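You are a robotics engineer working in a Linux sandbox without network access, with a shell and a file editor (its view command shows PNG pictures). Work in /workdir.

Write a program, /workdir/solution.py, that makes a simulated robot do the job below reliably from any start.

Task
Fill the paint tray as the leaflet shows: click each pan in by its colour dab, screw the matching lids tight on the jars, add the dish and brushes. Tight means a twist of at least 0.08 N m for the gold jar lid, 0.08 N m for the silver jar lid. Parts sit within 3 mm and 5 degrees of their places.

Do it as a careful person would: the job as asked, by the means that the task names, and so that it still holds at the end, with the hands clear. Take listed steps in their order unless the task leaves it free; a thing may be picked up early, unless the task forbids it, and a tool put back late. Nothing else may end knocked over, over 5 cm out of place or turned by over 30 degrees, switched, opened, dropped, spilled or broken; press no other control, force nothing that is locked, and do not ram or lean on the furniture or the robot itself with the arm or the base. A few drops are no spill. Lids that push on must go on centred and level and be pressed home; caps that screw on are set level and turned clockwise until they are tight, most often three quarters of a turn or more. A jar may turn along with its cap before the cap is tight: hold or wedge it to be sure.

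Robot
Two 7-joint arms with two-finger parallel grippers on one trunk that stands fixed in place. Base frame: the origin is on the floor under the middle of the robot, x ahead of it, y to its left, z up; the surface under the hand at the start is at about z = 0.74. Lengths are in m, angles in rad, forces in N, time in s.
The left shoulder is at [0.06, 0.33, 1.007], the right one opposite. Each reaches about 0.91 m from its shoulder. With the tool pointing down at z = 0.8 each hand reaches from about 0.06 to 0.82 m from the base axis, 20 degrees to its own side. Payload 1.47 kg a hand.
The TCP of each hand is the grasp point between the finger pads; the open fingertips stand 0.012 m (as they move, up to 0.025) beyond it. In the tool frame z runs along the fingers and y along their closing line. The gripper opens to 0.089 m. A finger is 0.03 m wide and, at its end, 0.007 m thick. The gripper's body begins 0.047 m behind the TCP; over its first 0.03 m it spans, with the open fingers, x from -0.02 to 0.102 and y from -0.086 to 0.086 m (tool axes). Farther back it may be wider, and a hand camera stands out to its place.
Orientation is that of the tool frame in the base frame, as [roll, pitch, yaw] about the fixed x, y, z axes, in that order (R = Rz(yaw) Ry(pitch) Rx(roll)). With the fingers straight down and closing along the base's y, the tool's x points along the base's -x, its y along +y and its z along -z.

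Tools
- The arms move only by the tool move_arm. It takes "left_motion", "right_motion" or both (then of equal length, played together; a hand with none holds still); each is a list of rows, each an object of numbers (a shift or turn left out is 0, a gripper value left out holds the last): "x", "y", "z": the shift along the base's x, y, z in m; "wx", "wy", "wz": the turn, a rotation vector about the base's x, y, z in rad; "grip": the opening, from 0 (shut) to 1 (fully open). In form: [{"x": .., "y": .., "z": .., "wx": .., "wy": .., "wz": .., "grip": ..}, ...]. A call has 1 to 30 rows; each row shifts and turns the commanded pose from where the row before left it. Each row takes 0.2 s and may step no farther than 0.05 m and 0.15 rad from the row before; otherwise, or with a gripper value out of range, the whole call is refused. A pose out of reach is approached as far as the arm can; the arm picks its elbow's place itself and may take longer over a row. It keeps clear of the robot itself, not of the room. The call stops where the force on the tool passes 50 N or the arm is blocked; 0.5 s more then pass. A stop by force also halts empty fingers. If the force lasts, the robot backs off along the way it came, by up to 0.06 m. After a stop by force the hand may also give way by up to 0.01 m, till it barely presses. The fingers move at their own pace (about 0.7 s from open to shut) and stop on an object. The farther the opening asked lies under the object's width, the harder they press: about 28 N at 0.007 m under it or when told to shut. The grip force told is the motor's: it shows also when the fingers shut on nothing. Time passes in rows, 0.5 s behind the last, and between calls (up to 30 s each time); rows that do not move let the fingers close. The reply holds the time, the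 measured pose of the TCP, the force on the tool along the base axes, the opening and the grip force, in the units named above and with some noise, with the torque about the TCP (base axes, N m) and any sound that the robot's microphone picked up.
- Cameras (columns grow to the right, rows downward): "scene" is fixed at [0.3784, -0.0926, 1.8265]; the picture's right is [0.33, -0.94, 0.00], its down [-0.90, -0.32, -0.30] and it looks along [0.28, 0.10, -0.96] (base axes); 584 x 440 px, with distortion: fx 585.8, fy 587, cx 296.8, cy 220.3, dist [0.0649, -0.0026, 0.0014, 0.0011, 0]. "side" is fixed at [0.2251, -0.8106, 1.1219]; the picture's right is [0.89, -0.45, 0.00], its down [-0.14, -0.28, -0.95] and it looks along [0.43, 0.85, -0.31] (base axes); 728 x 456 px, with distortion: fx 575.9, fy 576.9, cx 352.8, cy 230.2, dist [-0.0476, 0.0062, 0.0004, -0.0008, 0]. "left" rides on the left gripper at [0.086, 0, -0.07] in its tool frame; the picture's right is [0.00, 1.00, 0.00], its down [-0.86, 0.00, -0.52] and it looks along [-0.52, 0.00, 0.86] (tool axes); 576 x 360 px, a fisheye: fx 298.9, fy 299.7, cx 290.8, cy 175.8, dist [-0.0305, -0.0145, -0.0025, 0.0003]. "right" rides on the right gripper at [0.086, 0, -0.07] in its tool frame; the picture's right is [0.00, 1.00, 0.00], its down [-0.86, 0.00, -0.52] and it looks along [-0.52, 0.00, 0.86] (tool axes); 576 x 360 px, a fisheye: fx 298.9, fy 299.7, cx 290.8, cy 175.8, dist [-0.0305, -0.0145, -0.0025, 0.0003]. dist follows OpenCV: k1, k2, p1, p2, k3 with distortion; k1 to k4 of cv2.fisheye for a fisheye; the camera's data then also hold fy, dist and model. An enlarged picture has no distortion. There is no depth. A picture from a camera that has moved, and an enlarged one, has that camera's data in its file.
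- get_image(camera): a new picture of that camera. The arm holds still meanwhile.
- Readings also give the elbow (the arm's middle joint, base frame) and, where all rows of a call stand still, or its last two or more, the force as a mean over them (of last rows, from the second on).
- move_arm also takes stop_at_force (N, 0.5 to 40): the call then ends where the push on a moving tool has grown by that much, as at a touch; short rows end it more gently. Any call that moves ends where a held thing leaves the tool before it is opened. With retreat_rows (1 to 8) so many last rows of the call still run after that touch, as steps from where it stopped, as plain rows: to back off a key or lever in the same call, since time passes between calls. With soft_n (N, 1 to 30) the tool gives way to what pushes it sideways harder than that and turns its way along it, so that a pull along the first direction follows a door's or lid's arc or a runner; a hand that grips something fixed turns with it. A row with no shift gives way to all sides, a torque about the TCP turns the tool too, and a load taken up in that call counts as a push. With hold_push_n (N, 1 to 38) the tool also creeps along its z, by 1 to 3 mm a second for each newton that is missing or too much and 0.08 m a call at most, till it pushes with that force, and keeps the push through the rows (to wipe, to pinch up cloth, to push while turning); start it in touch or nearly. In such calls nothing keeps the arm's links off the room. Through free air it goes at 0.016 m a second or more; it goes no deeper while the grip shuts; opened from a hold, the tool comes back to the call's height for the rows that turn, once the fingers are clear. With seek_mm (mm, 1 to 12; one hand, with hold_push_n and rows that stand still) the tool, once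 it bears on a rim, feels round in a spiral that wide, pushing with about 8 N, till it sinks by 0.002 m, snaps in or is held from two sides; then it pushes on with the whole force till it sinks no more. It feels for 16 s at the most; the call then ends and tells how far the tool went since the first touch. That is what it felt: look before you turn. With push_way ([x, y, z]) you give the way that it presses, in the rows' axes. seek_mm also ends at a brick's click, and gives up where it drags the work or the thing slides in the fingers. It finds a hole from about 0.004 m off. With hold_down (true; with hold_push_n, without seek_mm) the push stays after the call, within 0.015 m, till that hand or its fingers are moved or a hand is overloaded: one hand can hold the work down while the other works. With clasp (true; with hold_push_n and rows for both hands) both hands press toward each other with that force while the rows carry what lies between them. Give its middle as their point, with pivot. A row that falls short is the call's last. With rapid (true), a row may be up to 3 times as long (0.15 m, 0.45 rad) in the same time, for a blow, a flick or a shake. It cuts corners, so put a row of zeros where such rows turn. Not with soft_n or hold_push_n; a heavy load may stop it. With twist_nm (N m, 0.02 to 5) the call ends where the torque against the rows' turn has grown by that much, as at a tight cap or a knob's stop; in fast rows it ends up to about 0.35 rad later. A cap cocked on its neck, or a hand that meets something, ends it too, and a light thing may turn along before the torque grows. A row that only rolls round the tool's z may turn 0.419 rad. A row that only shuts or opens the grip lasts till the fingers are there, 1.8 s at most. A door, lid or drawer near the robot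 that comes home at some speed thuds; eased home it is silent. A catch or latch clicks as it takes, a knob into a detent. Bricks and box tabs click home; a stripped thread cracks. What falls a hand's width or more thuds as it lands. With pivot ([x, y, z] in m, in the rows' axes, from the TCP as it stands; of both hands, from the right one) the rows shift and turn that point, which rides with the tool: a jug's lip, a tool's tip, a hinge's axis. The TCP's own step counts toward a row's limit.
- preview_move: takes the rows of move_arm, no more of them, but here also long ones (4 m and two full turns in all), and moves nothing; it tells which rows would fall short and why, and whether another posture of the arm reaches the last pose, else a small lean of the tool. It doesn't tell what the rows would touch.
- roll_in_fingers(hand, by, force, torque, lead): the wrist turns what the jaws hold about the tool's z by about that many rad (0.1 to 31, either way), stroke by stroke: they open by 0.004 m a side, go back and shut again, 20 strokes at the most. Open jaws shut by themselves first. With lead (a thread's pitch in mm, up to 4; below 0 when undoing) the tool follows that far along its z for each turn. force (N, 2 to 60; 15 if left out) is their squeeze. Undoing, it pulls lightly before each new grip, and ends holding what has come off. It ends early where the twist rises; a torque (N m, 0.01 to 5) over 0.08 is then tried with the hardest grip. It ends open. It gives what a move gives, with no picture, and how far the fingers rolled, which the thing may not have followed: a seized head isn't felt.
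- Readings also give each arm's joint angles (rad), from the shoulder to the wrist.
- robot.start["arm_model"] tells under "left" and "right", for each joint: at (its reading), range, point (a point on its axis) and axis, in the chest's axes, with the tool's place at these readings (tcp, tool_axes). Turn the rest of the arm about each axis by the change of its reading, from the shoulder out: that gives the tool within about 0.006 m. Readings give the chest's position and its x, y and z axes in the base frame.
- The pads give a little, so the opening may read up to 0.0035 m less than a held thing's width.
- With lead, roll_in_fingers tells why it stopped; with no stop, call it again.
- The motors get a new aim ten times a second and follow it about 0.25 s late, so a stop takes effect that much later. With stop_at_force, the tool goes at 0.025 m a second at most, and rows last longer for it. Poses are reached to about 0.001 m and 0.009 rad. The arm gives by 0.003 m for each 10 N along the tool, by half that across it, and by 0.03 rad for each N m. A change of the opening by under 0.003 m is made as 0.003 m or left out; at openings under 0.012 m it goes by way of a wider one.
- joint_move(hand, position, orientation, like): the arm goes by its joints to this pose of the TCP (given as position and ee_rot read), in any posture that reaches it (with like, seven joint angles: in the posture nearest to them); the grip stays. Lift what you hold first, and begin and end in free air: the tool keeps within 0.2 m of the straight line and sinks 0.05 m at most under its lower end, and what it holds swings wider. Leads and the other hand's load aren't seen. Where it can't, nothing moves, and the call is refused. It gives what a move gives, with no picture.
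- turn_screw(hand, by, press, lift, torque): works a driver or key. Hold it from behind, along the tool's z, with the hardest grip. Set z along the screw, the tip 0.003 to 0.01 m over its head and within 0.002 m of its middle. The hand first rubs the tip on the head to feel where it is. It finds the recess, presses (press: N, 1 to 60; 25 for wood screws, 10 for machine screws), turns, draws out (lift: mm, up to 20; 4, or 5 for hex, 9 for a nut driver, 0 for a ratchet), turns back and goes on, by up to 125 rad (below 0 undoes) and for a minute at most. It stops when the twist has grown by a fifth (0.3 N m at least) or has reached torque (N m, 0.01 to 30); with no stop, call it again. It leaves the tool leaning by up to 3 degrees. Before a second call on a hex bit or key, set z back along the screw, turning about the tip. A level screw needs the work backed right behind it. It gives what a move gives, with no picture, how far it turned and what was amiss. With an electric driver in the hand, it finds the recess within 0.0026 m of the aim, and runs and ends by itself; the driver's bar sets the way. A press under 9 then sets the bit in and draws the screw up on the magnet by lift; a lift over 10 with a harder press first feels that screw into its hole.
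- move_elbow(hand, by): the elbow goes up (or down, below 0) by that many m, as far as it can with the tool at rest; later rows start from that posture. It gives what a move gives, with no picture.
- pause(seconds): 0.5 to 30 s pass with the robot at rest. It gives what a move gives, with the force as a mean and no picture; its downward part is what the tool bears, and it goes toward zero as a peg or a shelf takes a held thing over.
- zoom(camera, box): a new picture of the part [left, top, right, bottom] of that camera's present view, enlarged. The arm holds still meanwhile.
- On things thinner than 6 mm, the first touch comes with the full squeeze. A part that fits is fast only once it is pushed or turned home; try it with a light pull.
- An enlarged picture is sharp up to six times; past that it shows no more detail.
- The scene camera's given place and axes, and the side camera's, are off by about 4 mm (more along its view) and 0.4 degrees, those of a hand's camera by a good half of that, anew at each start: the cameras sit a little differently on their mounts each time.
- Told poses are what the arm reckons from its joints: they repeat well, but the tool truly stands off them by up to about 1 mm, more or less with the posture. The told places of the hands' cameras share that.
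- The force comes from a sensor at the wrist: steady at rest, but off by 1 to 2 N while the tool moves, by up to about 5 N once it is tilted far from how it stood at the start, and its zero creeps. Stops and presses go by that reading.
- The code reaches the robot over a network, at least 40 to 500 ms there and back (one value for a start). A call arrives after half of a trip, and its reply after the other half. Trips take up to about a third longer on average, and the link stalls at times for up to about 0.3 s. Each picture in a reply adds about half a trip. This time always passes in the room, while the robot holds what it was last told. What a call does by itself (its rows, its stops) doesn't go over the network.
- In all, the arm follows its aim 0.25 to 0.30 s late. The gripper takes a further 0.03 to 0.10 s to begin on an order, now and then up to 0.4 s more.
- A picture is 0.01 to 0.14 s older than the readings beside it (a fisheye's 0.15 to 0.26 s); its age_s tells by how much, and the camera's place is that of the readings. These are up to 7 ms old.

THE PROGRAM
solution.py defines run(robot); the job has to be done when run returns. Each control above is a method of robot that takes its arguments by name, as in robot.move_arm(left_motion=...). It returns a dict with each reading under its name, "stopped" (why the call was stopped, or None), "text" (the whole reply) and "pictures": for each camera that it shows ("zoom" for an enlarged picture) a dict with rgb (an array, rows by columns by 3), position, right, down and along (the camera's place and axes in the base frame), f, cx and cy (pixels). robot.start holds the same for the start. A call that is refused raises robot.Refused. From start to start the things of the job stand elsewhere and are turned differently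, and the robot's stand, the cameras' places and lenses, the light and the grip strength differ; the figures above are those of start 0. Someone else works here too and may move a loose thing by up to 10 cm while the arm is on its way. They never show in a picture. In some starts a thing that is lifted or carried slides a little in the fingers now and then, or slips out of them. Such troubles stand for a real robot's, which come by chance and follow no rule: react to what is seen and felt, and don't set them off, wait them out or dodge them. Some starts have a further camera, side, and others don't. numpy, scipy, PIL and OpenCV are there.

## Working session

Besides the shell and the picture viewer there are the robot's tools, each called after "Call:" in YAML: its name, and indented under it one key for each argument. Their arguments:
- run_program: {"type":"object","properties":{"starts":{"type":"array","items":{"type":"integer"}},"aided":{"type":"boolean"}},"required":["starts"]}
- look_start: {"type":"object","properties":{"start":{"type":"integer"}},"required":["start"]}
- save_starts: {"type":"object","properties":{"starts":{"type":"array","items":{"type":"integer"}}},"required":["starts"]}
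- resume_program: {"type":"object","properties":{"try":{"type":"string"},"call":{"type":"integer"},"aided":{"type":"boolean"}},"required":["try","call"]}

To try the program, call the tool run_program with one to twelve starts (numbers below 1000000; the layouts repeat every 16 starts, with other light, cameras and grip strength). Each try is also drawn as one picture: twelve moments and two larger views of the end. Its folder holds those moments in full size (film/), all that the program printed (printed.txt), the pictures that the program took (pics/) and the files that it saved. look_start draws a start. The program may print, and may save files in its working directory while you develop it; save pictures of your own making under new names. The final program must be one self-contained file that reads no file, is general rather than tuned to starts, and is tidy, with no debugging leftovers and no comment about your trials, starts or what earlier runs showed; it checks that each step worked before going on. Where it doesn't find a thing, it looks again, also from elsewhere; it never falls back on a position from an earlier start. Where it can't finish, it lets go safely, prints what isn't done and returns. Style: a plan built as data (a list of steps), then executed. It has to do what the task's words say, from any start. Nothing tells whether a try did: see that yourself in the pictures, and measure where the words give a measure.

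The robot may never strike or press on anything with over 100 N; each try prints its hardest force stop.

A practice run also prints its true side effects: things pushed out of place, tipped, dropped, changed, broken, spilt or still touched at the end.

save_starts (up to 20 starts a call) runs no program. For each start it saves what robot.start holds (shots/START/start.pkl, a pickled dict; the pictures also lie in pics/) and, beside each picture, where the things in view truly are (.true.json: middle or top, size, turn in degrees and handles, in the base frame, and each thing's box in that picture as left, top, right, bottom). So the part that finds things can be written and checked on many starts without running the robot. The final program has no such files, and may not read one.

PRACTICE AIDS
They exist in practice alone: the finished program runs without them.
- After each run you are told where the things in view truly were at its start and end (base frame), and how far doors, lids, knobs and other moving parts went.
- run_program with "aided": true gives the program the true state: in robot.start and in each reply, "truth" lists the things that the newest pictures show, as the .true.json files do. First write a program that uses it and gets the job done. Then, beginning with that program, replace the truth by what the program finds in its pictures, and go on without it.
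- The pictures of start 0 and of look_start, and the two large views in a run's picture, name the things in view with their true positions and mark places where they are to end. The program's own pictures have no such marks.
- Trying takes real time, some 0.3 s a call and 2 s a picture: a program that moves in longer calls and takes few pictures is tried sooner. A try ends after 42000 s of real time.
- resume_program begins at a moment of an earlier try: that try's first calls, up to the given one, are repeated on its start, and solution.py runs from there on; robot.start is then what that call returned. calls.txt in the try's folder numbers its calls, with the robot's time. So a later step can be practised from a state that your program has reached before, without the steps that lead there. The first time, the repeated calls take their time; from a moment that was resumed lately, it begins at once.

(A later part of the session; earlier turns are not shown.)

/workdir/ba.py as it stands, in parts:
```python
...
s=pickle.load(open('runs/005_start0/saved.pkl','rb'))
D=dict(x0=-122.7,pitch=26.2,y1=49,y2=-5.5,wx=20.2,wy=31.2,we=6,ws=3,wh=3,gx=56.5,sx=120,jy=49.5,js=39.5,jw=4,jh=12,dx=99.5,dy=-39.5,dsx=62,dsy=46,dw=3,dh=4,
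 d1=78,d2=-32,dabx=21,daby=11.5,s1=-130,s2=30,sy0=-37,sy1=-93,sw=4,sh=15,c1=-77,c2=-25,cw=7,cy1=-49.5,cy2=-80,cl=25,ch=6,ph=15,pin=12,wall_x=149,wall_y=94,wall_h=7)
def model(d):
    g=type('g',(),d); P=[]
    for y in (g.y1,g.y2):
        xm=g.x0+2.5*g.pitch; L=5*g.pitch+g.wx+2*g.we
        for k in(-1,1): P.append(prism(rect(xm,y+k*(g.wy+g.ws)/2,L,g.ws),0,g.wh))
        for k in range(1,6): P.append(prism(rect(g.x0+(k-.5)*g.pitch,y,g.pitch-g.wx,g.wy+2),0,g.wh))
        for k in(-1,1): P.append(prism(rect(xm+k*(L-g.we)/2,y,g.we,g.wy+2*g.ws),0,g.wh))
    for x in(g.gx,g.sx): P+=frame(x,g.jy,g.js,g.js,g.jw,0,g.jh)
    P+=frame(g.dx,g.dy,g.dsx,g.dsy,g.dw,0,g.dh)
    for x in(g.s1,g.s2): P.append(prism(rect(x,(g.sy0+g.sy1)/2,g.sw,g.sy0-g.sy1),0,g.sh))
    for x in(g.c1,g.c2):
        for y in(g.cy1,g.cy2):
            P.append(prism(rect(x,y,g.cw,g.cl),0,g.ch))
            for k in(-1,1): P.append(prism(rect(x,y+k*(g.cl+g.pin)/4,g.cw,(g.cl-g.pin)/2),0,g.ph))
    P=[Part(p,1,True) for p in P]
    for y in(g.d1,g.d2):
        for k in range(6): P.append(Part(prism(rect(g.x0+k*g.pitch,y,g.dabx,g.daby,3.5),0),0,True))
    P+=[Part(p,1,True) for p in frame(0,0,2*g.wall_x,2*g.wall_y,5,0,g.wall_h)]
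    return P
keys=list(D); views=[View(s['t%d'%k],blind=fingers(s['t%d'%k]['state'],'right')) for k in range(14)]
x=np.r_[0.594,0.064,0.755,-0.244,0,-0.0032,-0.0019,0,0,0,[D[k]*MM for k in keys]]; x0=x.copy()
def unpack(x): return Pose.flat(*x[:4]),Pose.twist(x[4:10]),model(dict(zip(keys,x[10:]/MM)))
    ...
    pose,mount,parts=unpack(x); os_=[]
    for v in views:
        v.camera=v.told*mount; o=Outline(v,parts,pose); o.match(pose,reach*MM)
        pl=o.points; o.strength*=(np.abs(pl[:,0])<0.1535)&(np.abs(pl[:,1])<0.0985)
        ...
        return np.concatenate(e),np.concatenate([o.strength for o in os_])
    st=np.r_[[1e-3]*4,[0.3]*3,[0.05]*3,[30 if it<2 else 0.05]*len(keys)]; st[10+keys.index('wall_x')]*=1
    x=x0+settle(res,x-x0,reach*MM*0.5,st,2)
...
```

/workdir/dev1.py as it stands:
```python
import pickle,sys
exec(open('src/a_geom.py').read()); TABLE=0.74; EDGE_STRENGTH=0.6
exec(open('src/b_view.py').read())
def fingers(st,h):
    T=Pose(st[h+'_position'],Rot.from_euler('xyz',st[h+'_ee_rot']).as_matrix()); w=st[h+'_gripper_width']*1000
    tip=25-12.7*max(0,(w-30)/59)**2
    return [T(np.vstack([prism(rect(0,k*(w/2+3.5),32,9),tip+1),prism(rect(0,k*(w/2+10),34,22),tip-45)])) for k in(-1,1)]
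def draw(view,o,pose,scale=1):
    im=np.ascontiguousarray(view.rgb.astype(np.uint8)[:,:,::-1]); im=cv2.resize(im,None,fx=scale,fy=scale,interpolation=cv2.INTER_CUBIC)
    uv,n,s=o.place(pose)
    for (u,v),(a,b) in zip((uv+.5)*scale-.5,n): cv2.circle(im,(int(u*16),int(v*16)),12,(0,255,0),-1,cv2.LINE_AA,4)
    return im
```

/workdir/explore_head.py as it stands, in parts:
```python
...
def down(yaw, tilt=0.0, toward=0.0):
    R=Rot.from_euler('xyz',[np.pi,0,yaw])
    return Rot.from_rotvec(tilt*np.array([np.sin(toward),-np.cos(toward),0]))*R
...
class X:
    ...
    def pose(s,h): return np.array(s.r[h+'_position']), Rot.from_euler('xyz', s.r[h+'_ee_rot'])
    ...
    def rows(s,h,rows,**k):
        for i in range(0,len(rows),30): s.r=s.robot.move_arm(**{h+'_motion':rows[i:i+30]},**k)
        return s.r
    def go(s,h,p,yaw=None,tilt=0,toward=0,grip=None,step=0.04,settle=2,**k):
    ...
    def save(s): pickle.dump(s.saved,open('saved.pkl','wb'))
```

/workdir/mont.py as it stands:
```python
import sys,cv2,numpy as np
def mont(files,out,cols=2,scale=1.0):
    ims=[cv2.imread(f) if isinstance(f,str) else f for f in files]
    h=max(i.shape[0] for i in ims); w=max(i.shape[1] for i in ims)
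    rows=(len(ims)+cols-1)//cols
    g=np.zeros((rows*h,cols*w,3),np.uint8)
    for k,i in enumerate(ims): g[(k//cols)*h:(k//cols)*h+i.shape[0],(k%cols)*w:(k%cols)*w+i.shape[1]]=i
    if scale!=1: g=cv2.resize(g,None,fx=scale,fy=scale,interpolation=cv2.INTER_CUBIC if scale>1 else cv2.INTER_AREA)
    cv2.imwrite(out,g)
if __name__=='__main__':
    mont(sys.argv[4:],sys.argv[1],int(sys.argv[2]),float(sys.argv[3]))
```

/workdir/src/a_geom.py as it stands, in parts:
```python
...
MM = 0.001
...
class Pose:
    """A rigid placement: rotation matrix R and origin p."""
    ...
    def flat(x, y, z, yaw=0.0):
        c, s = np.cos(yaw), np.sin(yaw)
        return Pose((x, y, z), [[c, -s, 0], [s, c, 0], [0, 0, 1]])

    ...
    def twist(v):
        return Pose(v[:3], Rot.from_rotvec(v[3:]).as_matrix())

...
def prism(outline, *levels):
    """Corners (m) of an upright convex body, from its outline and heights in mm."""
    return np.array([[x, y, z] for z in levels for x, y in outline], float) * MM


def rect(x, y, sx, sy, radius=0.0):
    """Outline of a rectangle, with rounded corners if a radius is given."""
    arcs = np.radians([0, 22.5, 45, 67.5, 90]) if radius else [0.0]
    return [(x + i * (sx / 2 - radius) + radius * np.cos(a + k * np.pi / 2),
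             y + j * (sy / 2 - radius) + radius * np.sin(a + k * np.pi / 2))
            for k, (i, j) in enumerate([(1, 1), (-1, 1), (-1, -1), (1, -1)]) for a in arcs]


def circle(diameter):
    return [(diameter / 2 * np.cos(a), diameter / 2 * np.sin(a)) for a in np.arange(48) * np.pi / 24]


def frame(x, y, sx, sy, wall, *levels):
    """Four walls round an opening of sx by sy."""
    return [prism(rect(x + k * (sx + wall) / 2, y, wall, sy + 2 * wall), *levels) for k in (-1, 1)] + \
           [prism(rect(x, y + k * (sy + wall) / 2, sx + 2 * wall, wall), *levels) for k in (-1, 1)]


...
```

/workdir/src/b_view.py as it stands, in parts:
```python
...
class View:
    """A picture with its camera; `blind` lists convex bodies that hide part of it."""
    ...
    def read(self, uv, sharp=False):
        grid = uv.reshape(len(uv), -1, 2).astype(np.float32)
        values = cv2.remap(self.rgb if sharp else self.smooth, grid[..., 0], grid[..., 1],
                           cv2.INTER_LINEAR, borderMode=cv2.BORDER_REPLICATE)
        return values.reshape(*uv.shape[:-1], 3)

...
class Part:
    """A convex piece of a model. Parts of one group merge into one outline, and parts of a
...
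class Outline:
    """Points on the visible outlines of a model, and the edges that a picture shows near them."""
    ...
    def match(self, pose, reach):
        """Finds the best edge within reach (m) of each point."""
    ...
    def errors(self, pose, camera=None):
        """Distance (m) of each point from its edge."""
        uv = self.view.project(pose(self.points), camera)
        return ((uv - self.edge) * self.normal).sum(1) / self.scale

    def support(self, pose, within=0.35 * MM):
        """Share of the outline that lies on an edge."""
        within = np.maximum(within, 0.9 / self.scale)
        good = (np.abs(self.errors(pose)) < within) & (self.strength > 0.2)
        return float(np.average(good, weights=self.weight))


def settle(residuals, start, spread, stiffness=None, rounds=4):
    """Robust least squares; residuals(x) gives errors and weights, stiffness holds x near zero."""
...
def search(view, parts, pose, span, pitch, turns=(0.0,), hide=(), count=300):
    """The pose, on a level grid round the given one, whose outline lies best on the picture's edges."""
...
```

View /workdir/v/a.png

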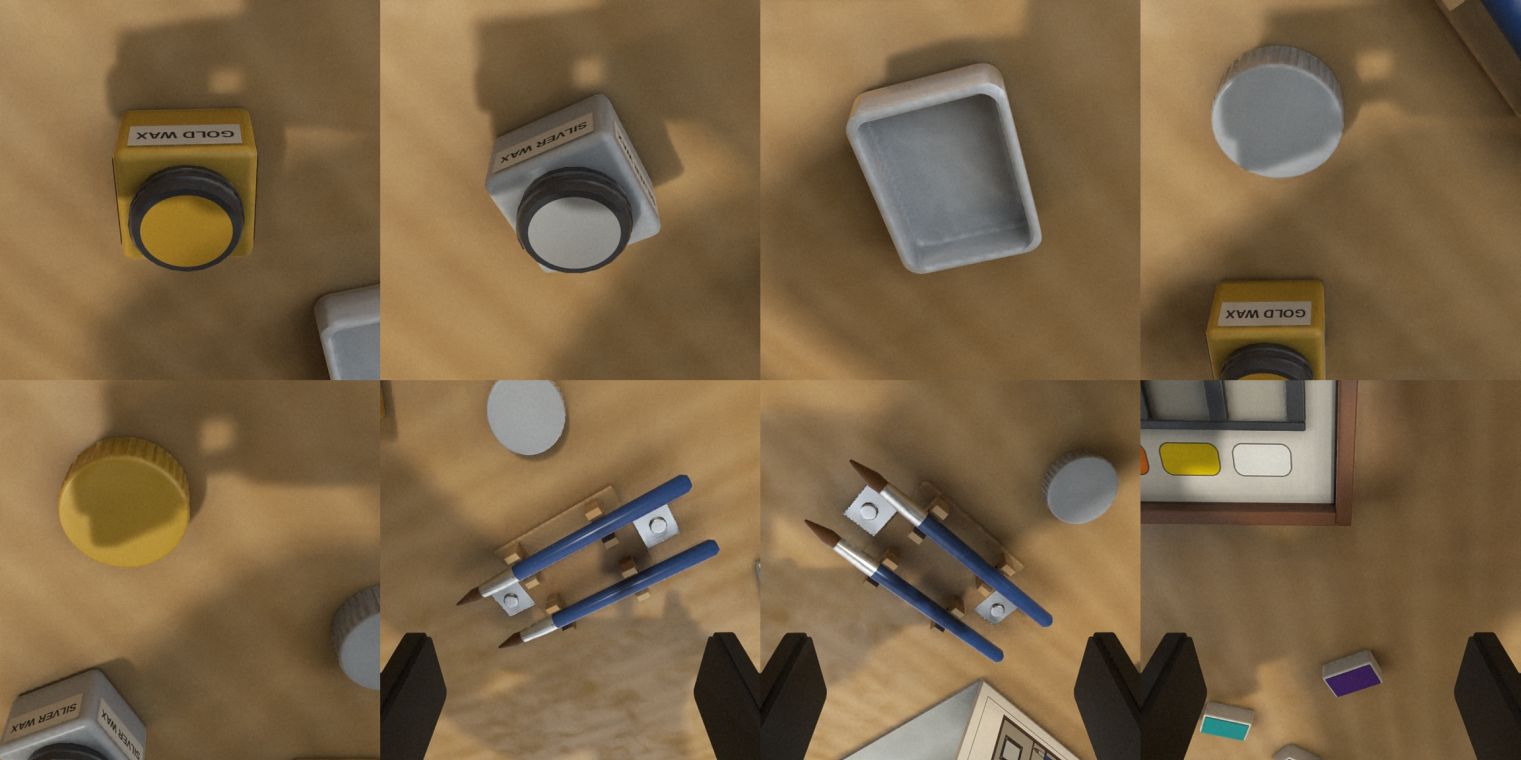

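```bash
cd /workdir; cat explore_head.py > solution.py; cat >> solution.py <<'EOF'
def run(robot):
    x=X(robot); h='right'
    x.go('right',[0.55,-0.1,0.83],yaw=1.57)
    L=[]
    for ax,st in (('x',1e-4),('y',1e-4),('z',1e-4),('wz',1e-3)):
        for sg in (1,-1):
            for k in range(25):
                x.rows(h,[{ax:sg*st}]); r=x.r
                L.append(np.r_[r[h+'_position'],(x.pose(h)[1]*down(1.57).inv()).as_rotvec(),r[h+'_joint angles']])
    for rep in range(6):
        x.rows(h,[dict(z=-0.004)]*5+[dict(x=0)]); r=x.r
        L.append(np.r_[r[h+'_position'],(x.pose(h)[1]*down(1.57).inv()).as_rotvec(),r[h+'_joint angles']])
        x.rows(h,[dict(z=0.02,x=0.003*rep)]+[dict(x=-0.003*rep)]+[dict(x=0)]); r=x.r
        L.append(np.r_[r[h+'_position'],(x.pose(h)[1]*down(1.57).inv()).as_rotvec(),r[h+'_joint angles']])
    np.save('L.npy',np.array(L))
EOF
```

```text
(no output)
```

Call:
run_program:
  starts: [0]

```text
start 0: the program ran to its end; ended at 206 s after 213 calls; force stops 0; side effects: none; picture: runs/007_start0/film.png
truly, at the start (base frame, m): paint tray middle [0.594, 0.064, 0.755], turned -14.0 degrees; gold wax jar middle [0.613, -0.283, 0.757], turned -38.0 degrees; silver wax jar middle [0.561, -0.186, 0.757], turned -102.0 degrees; mixing dish middle [0.619, -0.393, 0.748], turned -113.0 degrees; blue paintbrush middle [0.739, -0.24, 0.756], turned -90.0 degrees; blue paintbrush middle [0.781, -0.24, 0.756], turned -90.0 degrees; white paint pan middle [0.681, 0.463, 0.746], turned 61.0 degrees; yellow paint pan middle [0.606, 0.416, 0.746], turned 44.0 degrees; orange paint pan middle [0.652, 0.339, 0.746], turned 5.0 degrees; red paint pan middle [0.645, 0.233, 0.746], turned 12.0 degrees; pink paint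 pan middle [0.841, 0.321, 0.746], turned 113.0 degrees; purple paint pan middle [0.487, 0.299, 0.746], turned -77.0 degrees; blue paint pan middle [0.699, 0.293, 0.746], turned 175.0 degrees; teal paint pan middle [0.576, 0.324, 0.746], turned 56.0 degrees; green paint pan middle [0.724, 0.231, 0.746], turned 59.0 degrees; brown paint pan middle [0.545, 0.384, 0.746], turned -144.0 degrees
truly, at the end (base frame, m): paint tray middle [0.497, 0.075, 0.755], turned -11.0 degrees; gold wax jar middle [0.613, -0.283, 0.757], turned -38.0 degrees; silver wax jar middle [0.561, -0.186, 0.757], turned -102.0 degrees; mixing dish middle [0.619, -0.393, 0.748], turned -113.0 degrees; blue paintbrush middle [0.739, -0.24, 0.756], turned -90.0 degrees; blue paintbrush middle [0.781, -0.24, 0.756], turned -90.0 degrees; white paint pan middle [0.681, 0.463, 0.746], turned 61.0 degrees; yellow paint pan middle [0.606, 0.416, 0.746], turned 44.0 degrees; orange paint pan middle [0.652, 0.339, 0.746], turned 5.0 degrees; red paint pan middle [0.645, 0.233, 0.746], turned 12.0 degrees; pink paint pan middle [0.841, 0.321, 0.746], turned 113.0 degrees; purple paint pan middle [0.487, 0.299, 0.746], turned -77.0 degrees; blue paint pan middle [0.699, 0.293, 0.746], turned 175.0 degrees; teal paint pan middle [0.576, 0.324, 0.746], turned 56.0 degrees; green paint pan middle [0.724, 0.231, 0.746], turned 59.0 degrees; brown paint pan middle [0.545, 0.384, 0.746], turned -144.0 degrees
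```

```bash
cd /workdir; python3 -c "
import numpy as np
np.set_printoptions(linewidth=200,suppress=True)
L=np.load('runs/007_start0/L.npy'); P=(L[:,:3]-[0.55,-0.1,0.83])*1000; W=L[:,3:6]*1000; J=np.degrees(L[:,6:])
prev=None
for i in list(range(0,100))+list(range(150,212)):
    row=np.r_[P[i],W[i]]
    if prev is None or np.abs(row-prev)[:3].max()>0.15 or np.abs(row-prev)[3:].max()>1.5 or i>=200: print(i,np.round(P[i],1),np.round(W[i],0),np.round(J[i],1))
    prev=row
" | head -75
```

```text
0 [0.4 0.1 0.1] [-2.  2.  1.] [ 29.3  23.2  -4.5 110.2   2.4  46.8 -66.5]
6 [1.1 0.4 0.2] [-2.  2.  1.] [ 29.3  23.4  -4.5 109.9   2.4  46.9 -66.5]
17 [2.  0.6 0.1] [-2.  2.  1.] [ 29.3  23.6  -4.5 109.6   2.4  47.  -66.5]
35 [1.3 0.3 0.3] [-2. -1.  1.] [ 29.3  23.4  -4.5 109.9   2.4  46.8 -66.5]
36 [1.2 0.2 0.3] [-2.  2.  1.] [ 29.3  23.4  -4.5 109.9   2.4  46.9 -66.5]
45 [0.1 0.2 0. ] [-2. -1.  1.] [ 29.3  23.2  -4.5 110.2   2.4  46.8 -66.5]
46 [0.1 0.1 0. ] [-2.  2.  1.] [ 29.3  23.2  -4.5 110.2   2.4  46.8 -66.5]
51 [-0.1  1.1  0. ] [-2.  2.  1.] [ 29.4  23.2  -4.5 110.1   2.3  46.8 -66.4]
52 [0.  0.7 0. ] [-2.  2.  1.] [ 29.3  23.2  -4.5 110.2   2.4  46.8 -66.4]
59 [-0.4  1.8  0.1] [-2.  2.  1.] [ 29.4  23.3  -4.4 110.1   2.3  46.8 -66.3]
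61 [-0.4  1.7  0.1] [-2. -1.  1.] [ 29.4  23.3  -4.4 110.1   2.3  46.8 -66.3]
62 [-0.4  1.7  0.1] [-2.  2.  1.] [ 29.4  23.3  -4.4 110.1   2.3  46.8 -66.3]
68 [0.1 1.9 0.2] [-2. -1.  1.] [ 29.4  23.3  -4.4 110.    2.3  46.8 -66.3]
69 [0.5 2.  0. ] [-2.  2.  1.] [ 29.4  23.4  -4.4 109.9   2.3  46.9 -66.3]
70 [0.1 3.2 0.2] [-2.  2.  1.] [ 29.5  23.4  -4.4 109.8   2.3  46.9 -66.2]
81 [0.6 2.1 0.1] [-2.  2.  1.] [ 29.4  23.4  -4.4 109.9   2.3  46.9 -66.3]
88 [-0.4  1.8  0. ] [-2. -1.  1.] [ 29.4  23.3  -4.4 110.1   2.3  46.8 -66.3]
89 [-0.4  1.7  0. ] [-2.  2.  1.] [ 29.4  23.3  -4.4 110.1   2.3  46.8 -66.3]
92 [-0.1  0.7  0.2] [-2.  2.  1.] [ 29.3  23.2  -4.4 110.1   2.3  46.8 -66.4]
150 [0.  0.8 0. ] [-2.  2.  1.] [ 29.3  23.2  -4.4 110.1   2.3  46.8 -66.4]
155 [0.  0.9 0. ] [-2.  2. 11.] [ 29.2  23.2  -4.3 110.1   2.2  46.8 -66.8]
163 [0.  0.9 0. ] [-2.  2. 20.] [ 29.1  23.2  -4.2 110.1   2.2  46.8 -67.3]
164 [0.  0.8 0. ] [-2.  1. 18.] [ 29.1  23.2  -4.2 110.1   2.2  46.8 -67.3]
172 [0.  0.9 0. ] [-2. -1. 27.] [ 29.   23.2  -4.1 110.1   2.1  46.8 -67.8]
180 [0.1 0.9 0. ] [-2.  1. 18.] [ 29.1  23.2  -4.2 110.1   2.2  46.8 -67.3]
188 [0.1 0.9 0. ] [-2.  0. 10.] [ 29.2  23.2  -4.3 110.1   2.2  46.8 -66.8]
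196 [0.1 0.9 0. ] [-1. -0.  1.] [ 29.2  23.3  -4.3 110.1   2.3  46.8 -66.3]
200 [ -0.3   0.6 -20.2] [-1.  2.  1.] [ 29.   25.3  -4.  110.8   2.4  44.1 -66.5]
201 [-0.1  0.6  0.2] [-1. -0.  1.] [ 28.9  23.2  -4.  110.2   2.1  46.7 -66.3]
202 [ -0.3   0.7 -19.7] [-1.  2.  1.] [ 28.7  25.3  -3.8 110.8   2.2  44.1 -66.3]
203 [0.4 0.8 0.5] [-1. -0.  3.] [ 28.6  23.3  -3.7 110.1   1.9  46.8 -66.1]
204 [ -0.1   0.8 -20.2] [-1.  2.  1.] [ 30.3  25.4  -5.5 110.8   3.3  44.1 -67.1]
205 [0.3 0.6 0.7] [-1. -0.  1.] [ 30.3  23.3  -5.5 110.    2.9  46.8 -66.8]
206 [ -0.4   0.  -20.2] [-1.  2.  1.] [ 30.   25.3  -5.2 110.9   3.1  44.1 -67. ]
207 [-0.4  0.3 -0.1] [-1. -0.  1.] [ 29.9  23.2  -5.1 110.2   2.7  46.7 -66.7]
208 [ -0.2   0.  -20.2] [-1.  2.  1.] [ 29.6  25.3  -4.8 110.9   2.9  44.1 -66.8]
209 [-0.2  0.2 -0.2] [-1. -0.  1.] [ 29.6  23.2  -4.7 110.3   2.5  46.7 -66.6]
210 [  0.    0.4 -19.7] [-1.  2.  1.] [ 29.3  25.3  -4.4 110.8   2.7  44.1 -66.7]
211 [0.3 0.2 0.2] [-1. -0.  1.] [ 29.2  23.2  -4.3 110.2   2.3  46.7 -66.4]
```

```bash
cd /workdir; python3 - <<'EOF'
src=open('/workdir/ba.py').read()
src=src.replace("frame(0,0,2*g.wall_x,2*g.wall_y,5,0,g.wall_h)]","frame(0,0,2*g.wall_x,2*g.wall_y,7,0,g.wall_h)]+[Part(p,1,True,0) for p in frame(0,0,310,200,8,0,8)]")
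src=src.replace("0.755,-0.244,0,-0.0032,-0.0019","0.756,-0.244,0,-0.0027,-0.0016").replace("st=np.r_[[1e-3]*4","st=np.r_[1e-3,1e-3,100,1e-3").replace("wall_h=7","wall_h=8").replace("wall_x=149,wall_y=94","wall_x=148,wall_y=93").replace("x0=-122.7,pitch=26.2,y1=49,y2=-5.5","x0=-122,pitch=26,y1=48,y2=-6")
src=src[:src.index("for v in views:\n    p,sup")]
open('/workdir/ba2.py','w').write(src+"\nnp.save('mount0r.npy',x[4:10])\n")
EOF
python3 ba2.py | tail -3
cat > ba3.py <<'EOF'
exec(open('dev1.py').read())
from mont import mont
s=pickle.load(open('runs/006_start0/saved.pkl','rb')); mount=Pose.twist(np.load('mount0r.npy'))
def ba(prefix,pose0,D,model,turns=(0,),span=8):
    views=[View(v,mount,fingers(v['state'],'right')) for k,v in s.items() if k.startswith(prefix)]
    keys=list(D); mk=lambda x: model(type('g',(),dict(zip(keys,x[3:]/MM))))
    x0=np.r_[0,0,0,[D[k]*MM for k in keys]]
    p=max([search(v,mk(x0),pose0,span*MM,MM,turns) for v in views],key=lambda a:a[1])[0]; x0[:3]=p.p[0],p.p[1],p.yaw; x=x0.copy()
    P=lambda x: Pose.flat(x[0],x[1],pose0.p[2],x[2])
    for it,reach in enumerate([1.5,1.5,1,1,0.7,0.7,0.5,0.4,0.3]):
        parts=mk(x); os_=[]
        for v in views:
            o=Outline(v,parts,P(x),step=0.7*MM)
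            if len(o.points)<10: continue
            o.match(P(x),reach*MM)
            off=np.r_[0,np.cumsum([len(p.corners) for p in parts])]; k=o.source[:,0].astype(int)
            o.i=off[k]+o.source[:,1].astype(int); o.j=off[k]+o.source[:,2].astype(int); os_.append(o)
        def res(dx):
            V=np.vstack([p.corners for p in mk(x0+dx)]); e=[]
            for o in os_:
                o.points=V[o.i]+(V[o.j]-V[o.i])*o.source[:,3:]; e.append(o.errors(P(x0+dx)))
            return np.concatenate(e),np.concatenate([o.strength for o in os_])
        x=x0+settle(res,x-x0,reach*MM*0.6,np.r_[[1e-3]*3,[0.2]*len(keys)],3)
    e,w=res(x-x0); print(prefix,np.round(x[:2],4),round(np.degrees(x[2]),1),'med %.3f'%(np.median(np.abs(e[w>.5]))/MM),[round(o.support(P(x)),2) for o in os_],{k:round(float(v),2) for k,v in zip(keys,x[3:]/MM)})
    return [draw(o.view,o,P(x)) for o in os_]
def cyl(d,*z): return prism(circle(d),*z)
jar=lambda g:[Part(np.vstack([prism(rect(0,0,g.w,g.w,g.r),g.r*.5,g.h-g.r*.5),prism(rect(0,0,g.w-g.r,g.w-g.r,g.r*.6),0,g.h)]),0),Part(np.vstack([cyl(g.nd,g.top),cyl(g.nb,g.h)]),1),Part(cyl(g.wd,g.wz),2)]
J=dict(w=38,r=3,h=26,nd=31,nb=31,top=34,wd=26,wz=34)
a=ba('gj',Pose.flat(.613,-.283,.74,np.radians(-38)),J,jar); b=ba('sj',Pose.flat(.561,-.186,.74,np.radians(-102)),J,jar)
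lid=lambda g:[Part(np.vstack([cyl(g.d,g.h),cyl(g.db,0)]),0),Part(cyl(g.dt,g.h),1)]
c=ba('sl',Pose.flat(.672,-.243,.74),dict(d=36,db=36,dt=35.5,h=12),lid,span=20); d=ba('gl',Pose.flat(.642,-.15,.74),dict(d=36,db=36,dt=35.5,h=12),lid,span=20)
dish=lambda g:[Part(np.vstack([prism(rect(0,0,g.a,g.b,g.r),2,g.h-1),prism(rect(0,0,g.a-g.e,g.b-g.e,g.r),0),prism(rect(0,0,g.a-1.5,g.b-1.5,g.r),g.h)]),0),Part(prism(rect(0,0,g.a-2*g.t,g.b-2*g.t,g.ri),g.hi),1)]
e=ba('dish',Pose.flat(.619,-.393,.74,np.radians(-113)),dict(a=60,b=44,r=5,h=16,e=3,t=2.8,ri=3,hi=15.5),dish)
pan=lambda g:[Part(prism(rect(0,0,g.a,g.b,0.8),0,g.h),0),Part(prism(rect(0,0,g.pa,g.pb),g.ph),1)]
f=ba('pan',Pose.flat(.487,.299,.74,np.radians(-77)),dict(a=19,b=30,h=11,pa=16.6,pb=27.6,ph=11.3),pan)
def rod(*st): return np.array([[x,d/2*np.cos(a),d/2*np.sin(a)] for x,d in st for a in np.arange(16)*np.pi/8])*MM
br=lambda g:[Part(rod((g.e0,g.d0),(g.e0+3,g.d1),(g.e1,g.d2)),0),Part(rod((g.e1,g.d3),(g.e2,g.d4)),0),Part(rod((g.e2,g.d5),(g.e2+5,g.d6),(g.e3,1.5)),0)]
BR=dict(e0=-75,d0=7,d1=9.5,e1=30,d2=10,d3=9.5,e2=55,d4=8,d5=8,d6=8,e3=75)
g=ba('br',Pose.flat(.739,-.24,.756,-np.pi/2),BR,br,span=4)
mont([a[1],b[2],c[2],e[1],f[0][250:,150:450],g[1]],'v/a.png',3,0.85)
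EOF
python3 ba3.py
```

```text
[ 5.9423e-01  6.3500e-02  7.5600e-01 -2.4505e-01  2.1000e-04 -2.5500e-03
 -6.8000e-04  3.4200e-03  2.7900e-03  1.6200e-03]
{'x0': -121.83, 'pitch': 25.98, 'y1': 48.0, 'y2': -5.91, 'wx': 19.92, 'wy': 30.94, 'we': 6.01, 'ws': 2.75, 'wh': 2.23, 'gx': 55.11, 'sx': 118.0, 'jy': 48.04, 'js': 39.23, 'jw': 3.83, 'jh': 9.8, 'dx': 98.03, 'dy': -39.91, 'dsx': 61.56, 'dsy': 45.51, 'dw': 2.84, 'dh': 3.81, 'd1': 76.81, 'd2': -31.52, 'dabx': 21.07, 'daby': 11.7, 's1': -129.42, 's2': 29.6, 'sy0': -38.36, 'sy1': -87.18, 'sw': 4.64, 'sh': 13.33, 'c1': -75.81, 'c2': -23.86, 'cw': 7.8, 'cy1': -49.97, 'cy2': -79.81, 'cl': 23.51, 'ch': 6.34, 'ph': 13.47, 'pin': 11.82, 'wall_x': 147.9, 'wall_y': 92.98, 'wall_h': 3.68}
gj [ 0.6126 -0.2833] -37.8 med 0.083 [0.94, 0.94, 0.95, 0.93] {'w': 37.58, 'r': 3.13, 'h': 24.82, 'nd': 30.54, 'nb': 29.6, 'top': 32.32, 'wd': 24.07, 'wz': 34.21}
sj [ 0.5615 -0.1863] -102.0 med 0.085 [0.9, 0.69, 0.92, 0.96] {'w': 37.65, 'r': 3.37, 'h': 24.94, 'nd': 30.6, 'nb': 29.65, 'top': 32.34, 'wd': 24.06, 'wz': 34.23}
sl [ 0.6695 -0.2223] 1.1 med 0.196 [0.23, 0.19, 0.26, 0.19] {'d': 34.88, 'db': 35.33, 'dt': 35.92, 'h': 11.95}
gl [ 0.6476 -0.1346] 7.1 med 0.121 [0.09, 0.06, 0.27, 0.11] {'d': 35.44, 'db': 35.58, 'dt': 35.55, 'h': 11.86}
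dish [ 0.619  -0.3931] -112.9 med 0.088 [0.91, 0.93, 0.87, 0.86] {'a': 59.9, 'b': 43.79, 'r': 5.68, 'h': 16.04, 'e': 3.0, 't': 2.75, 'ri': 3.57, 'hi': 15.47}
pan [0.487  0.2988] -77.2 med 0.092 [0.95, 0.92, 0.71, 0.85] {'a': 18.98, 'b': 29.63, 'h': 9.59, 'pa': 16.69, 'pb': 27.64, 'ph': 10.49}
br [ 0.7389 -0.2407] -90.1 med 0.153 [0.75, 0.76] {'e0': -74.93, 'd0': 5.75, 'd1': 9.07, 'e1': 30.35, 'd2': 10.24, 'd3': 9.98, 'e2': 54.82, 'd4': 7.91, 'd5': 7.61, 'd6': 8.13, 'e3': 74.75}
```

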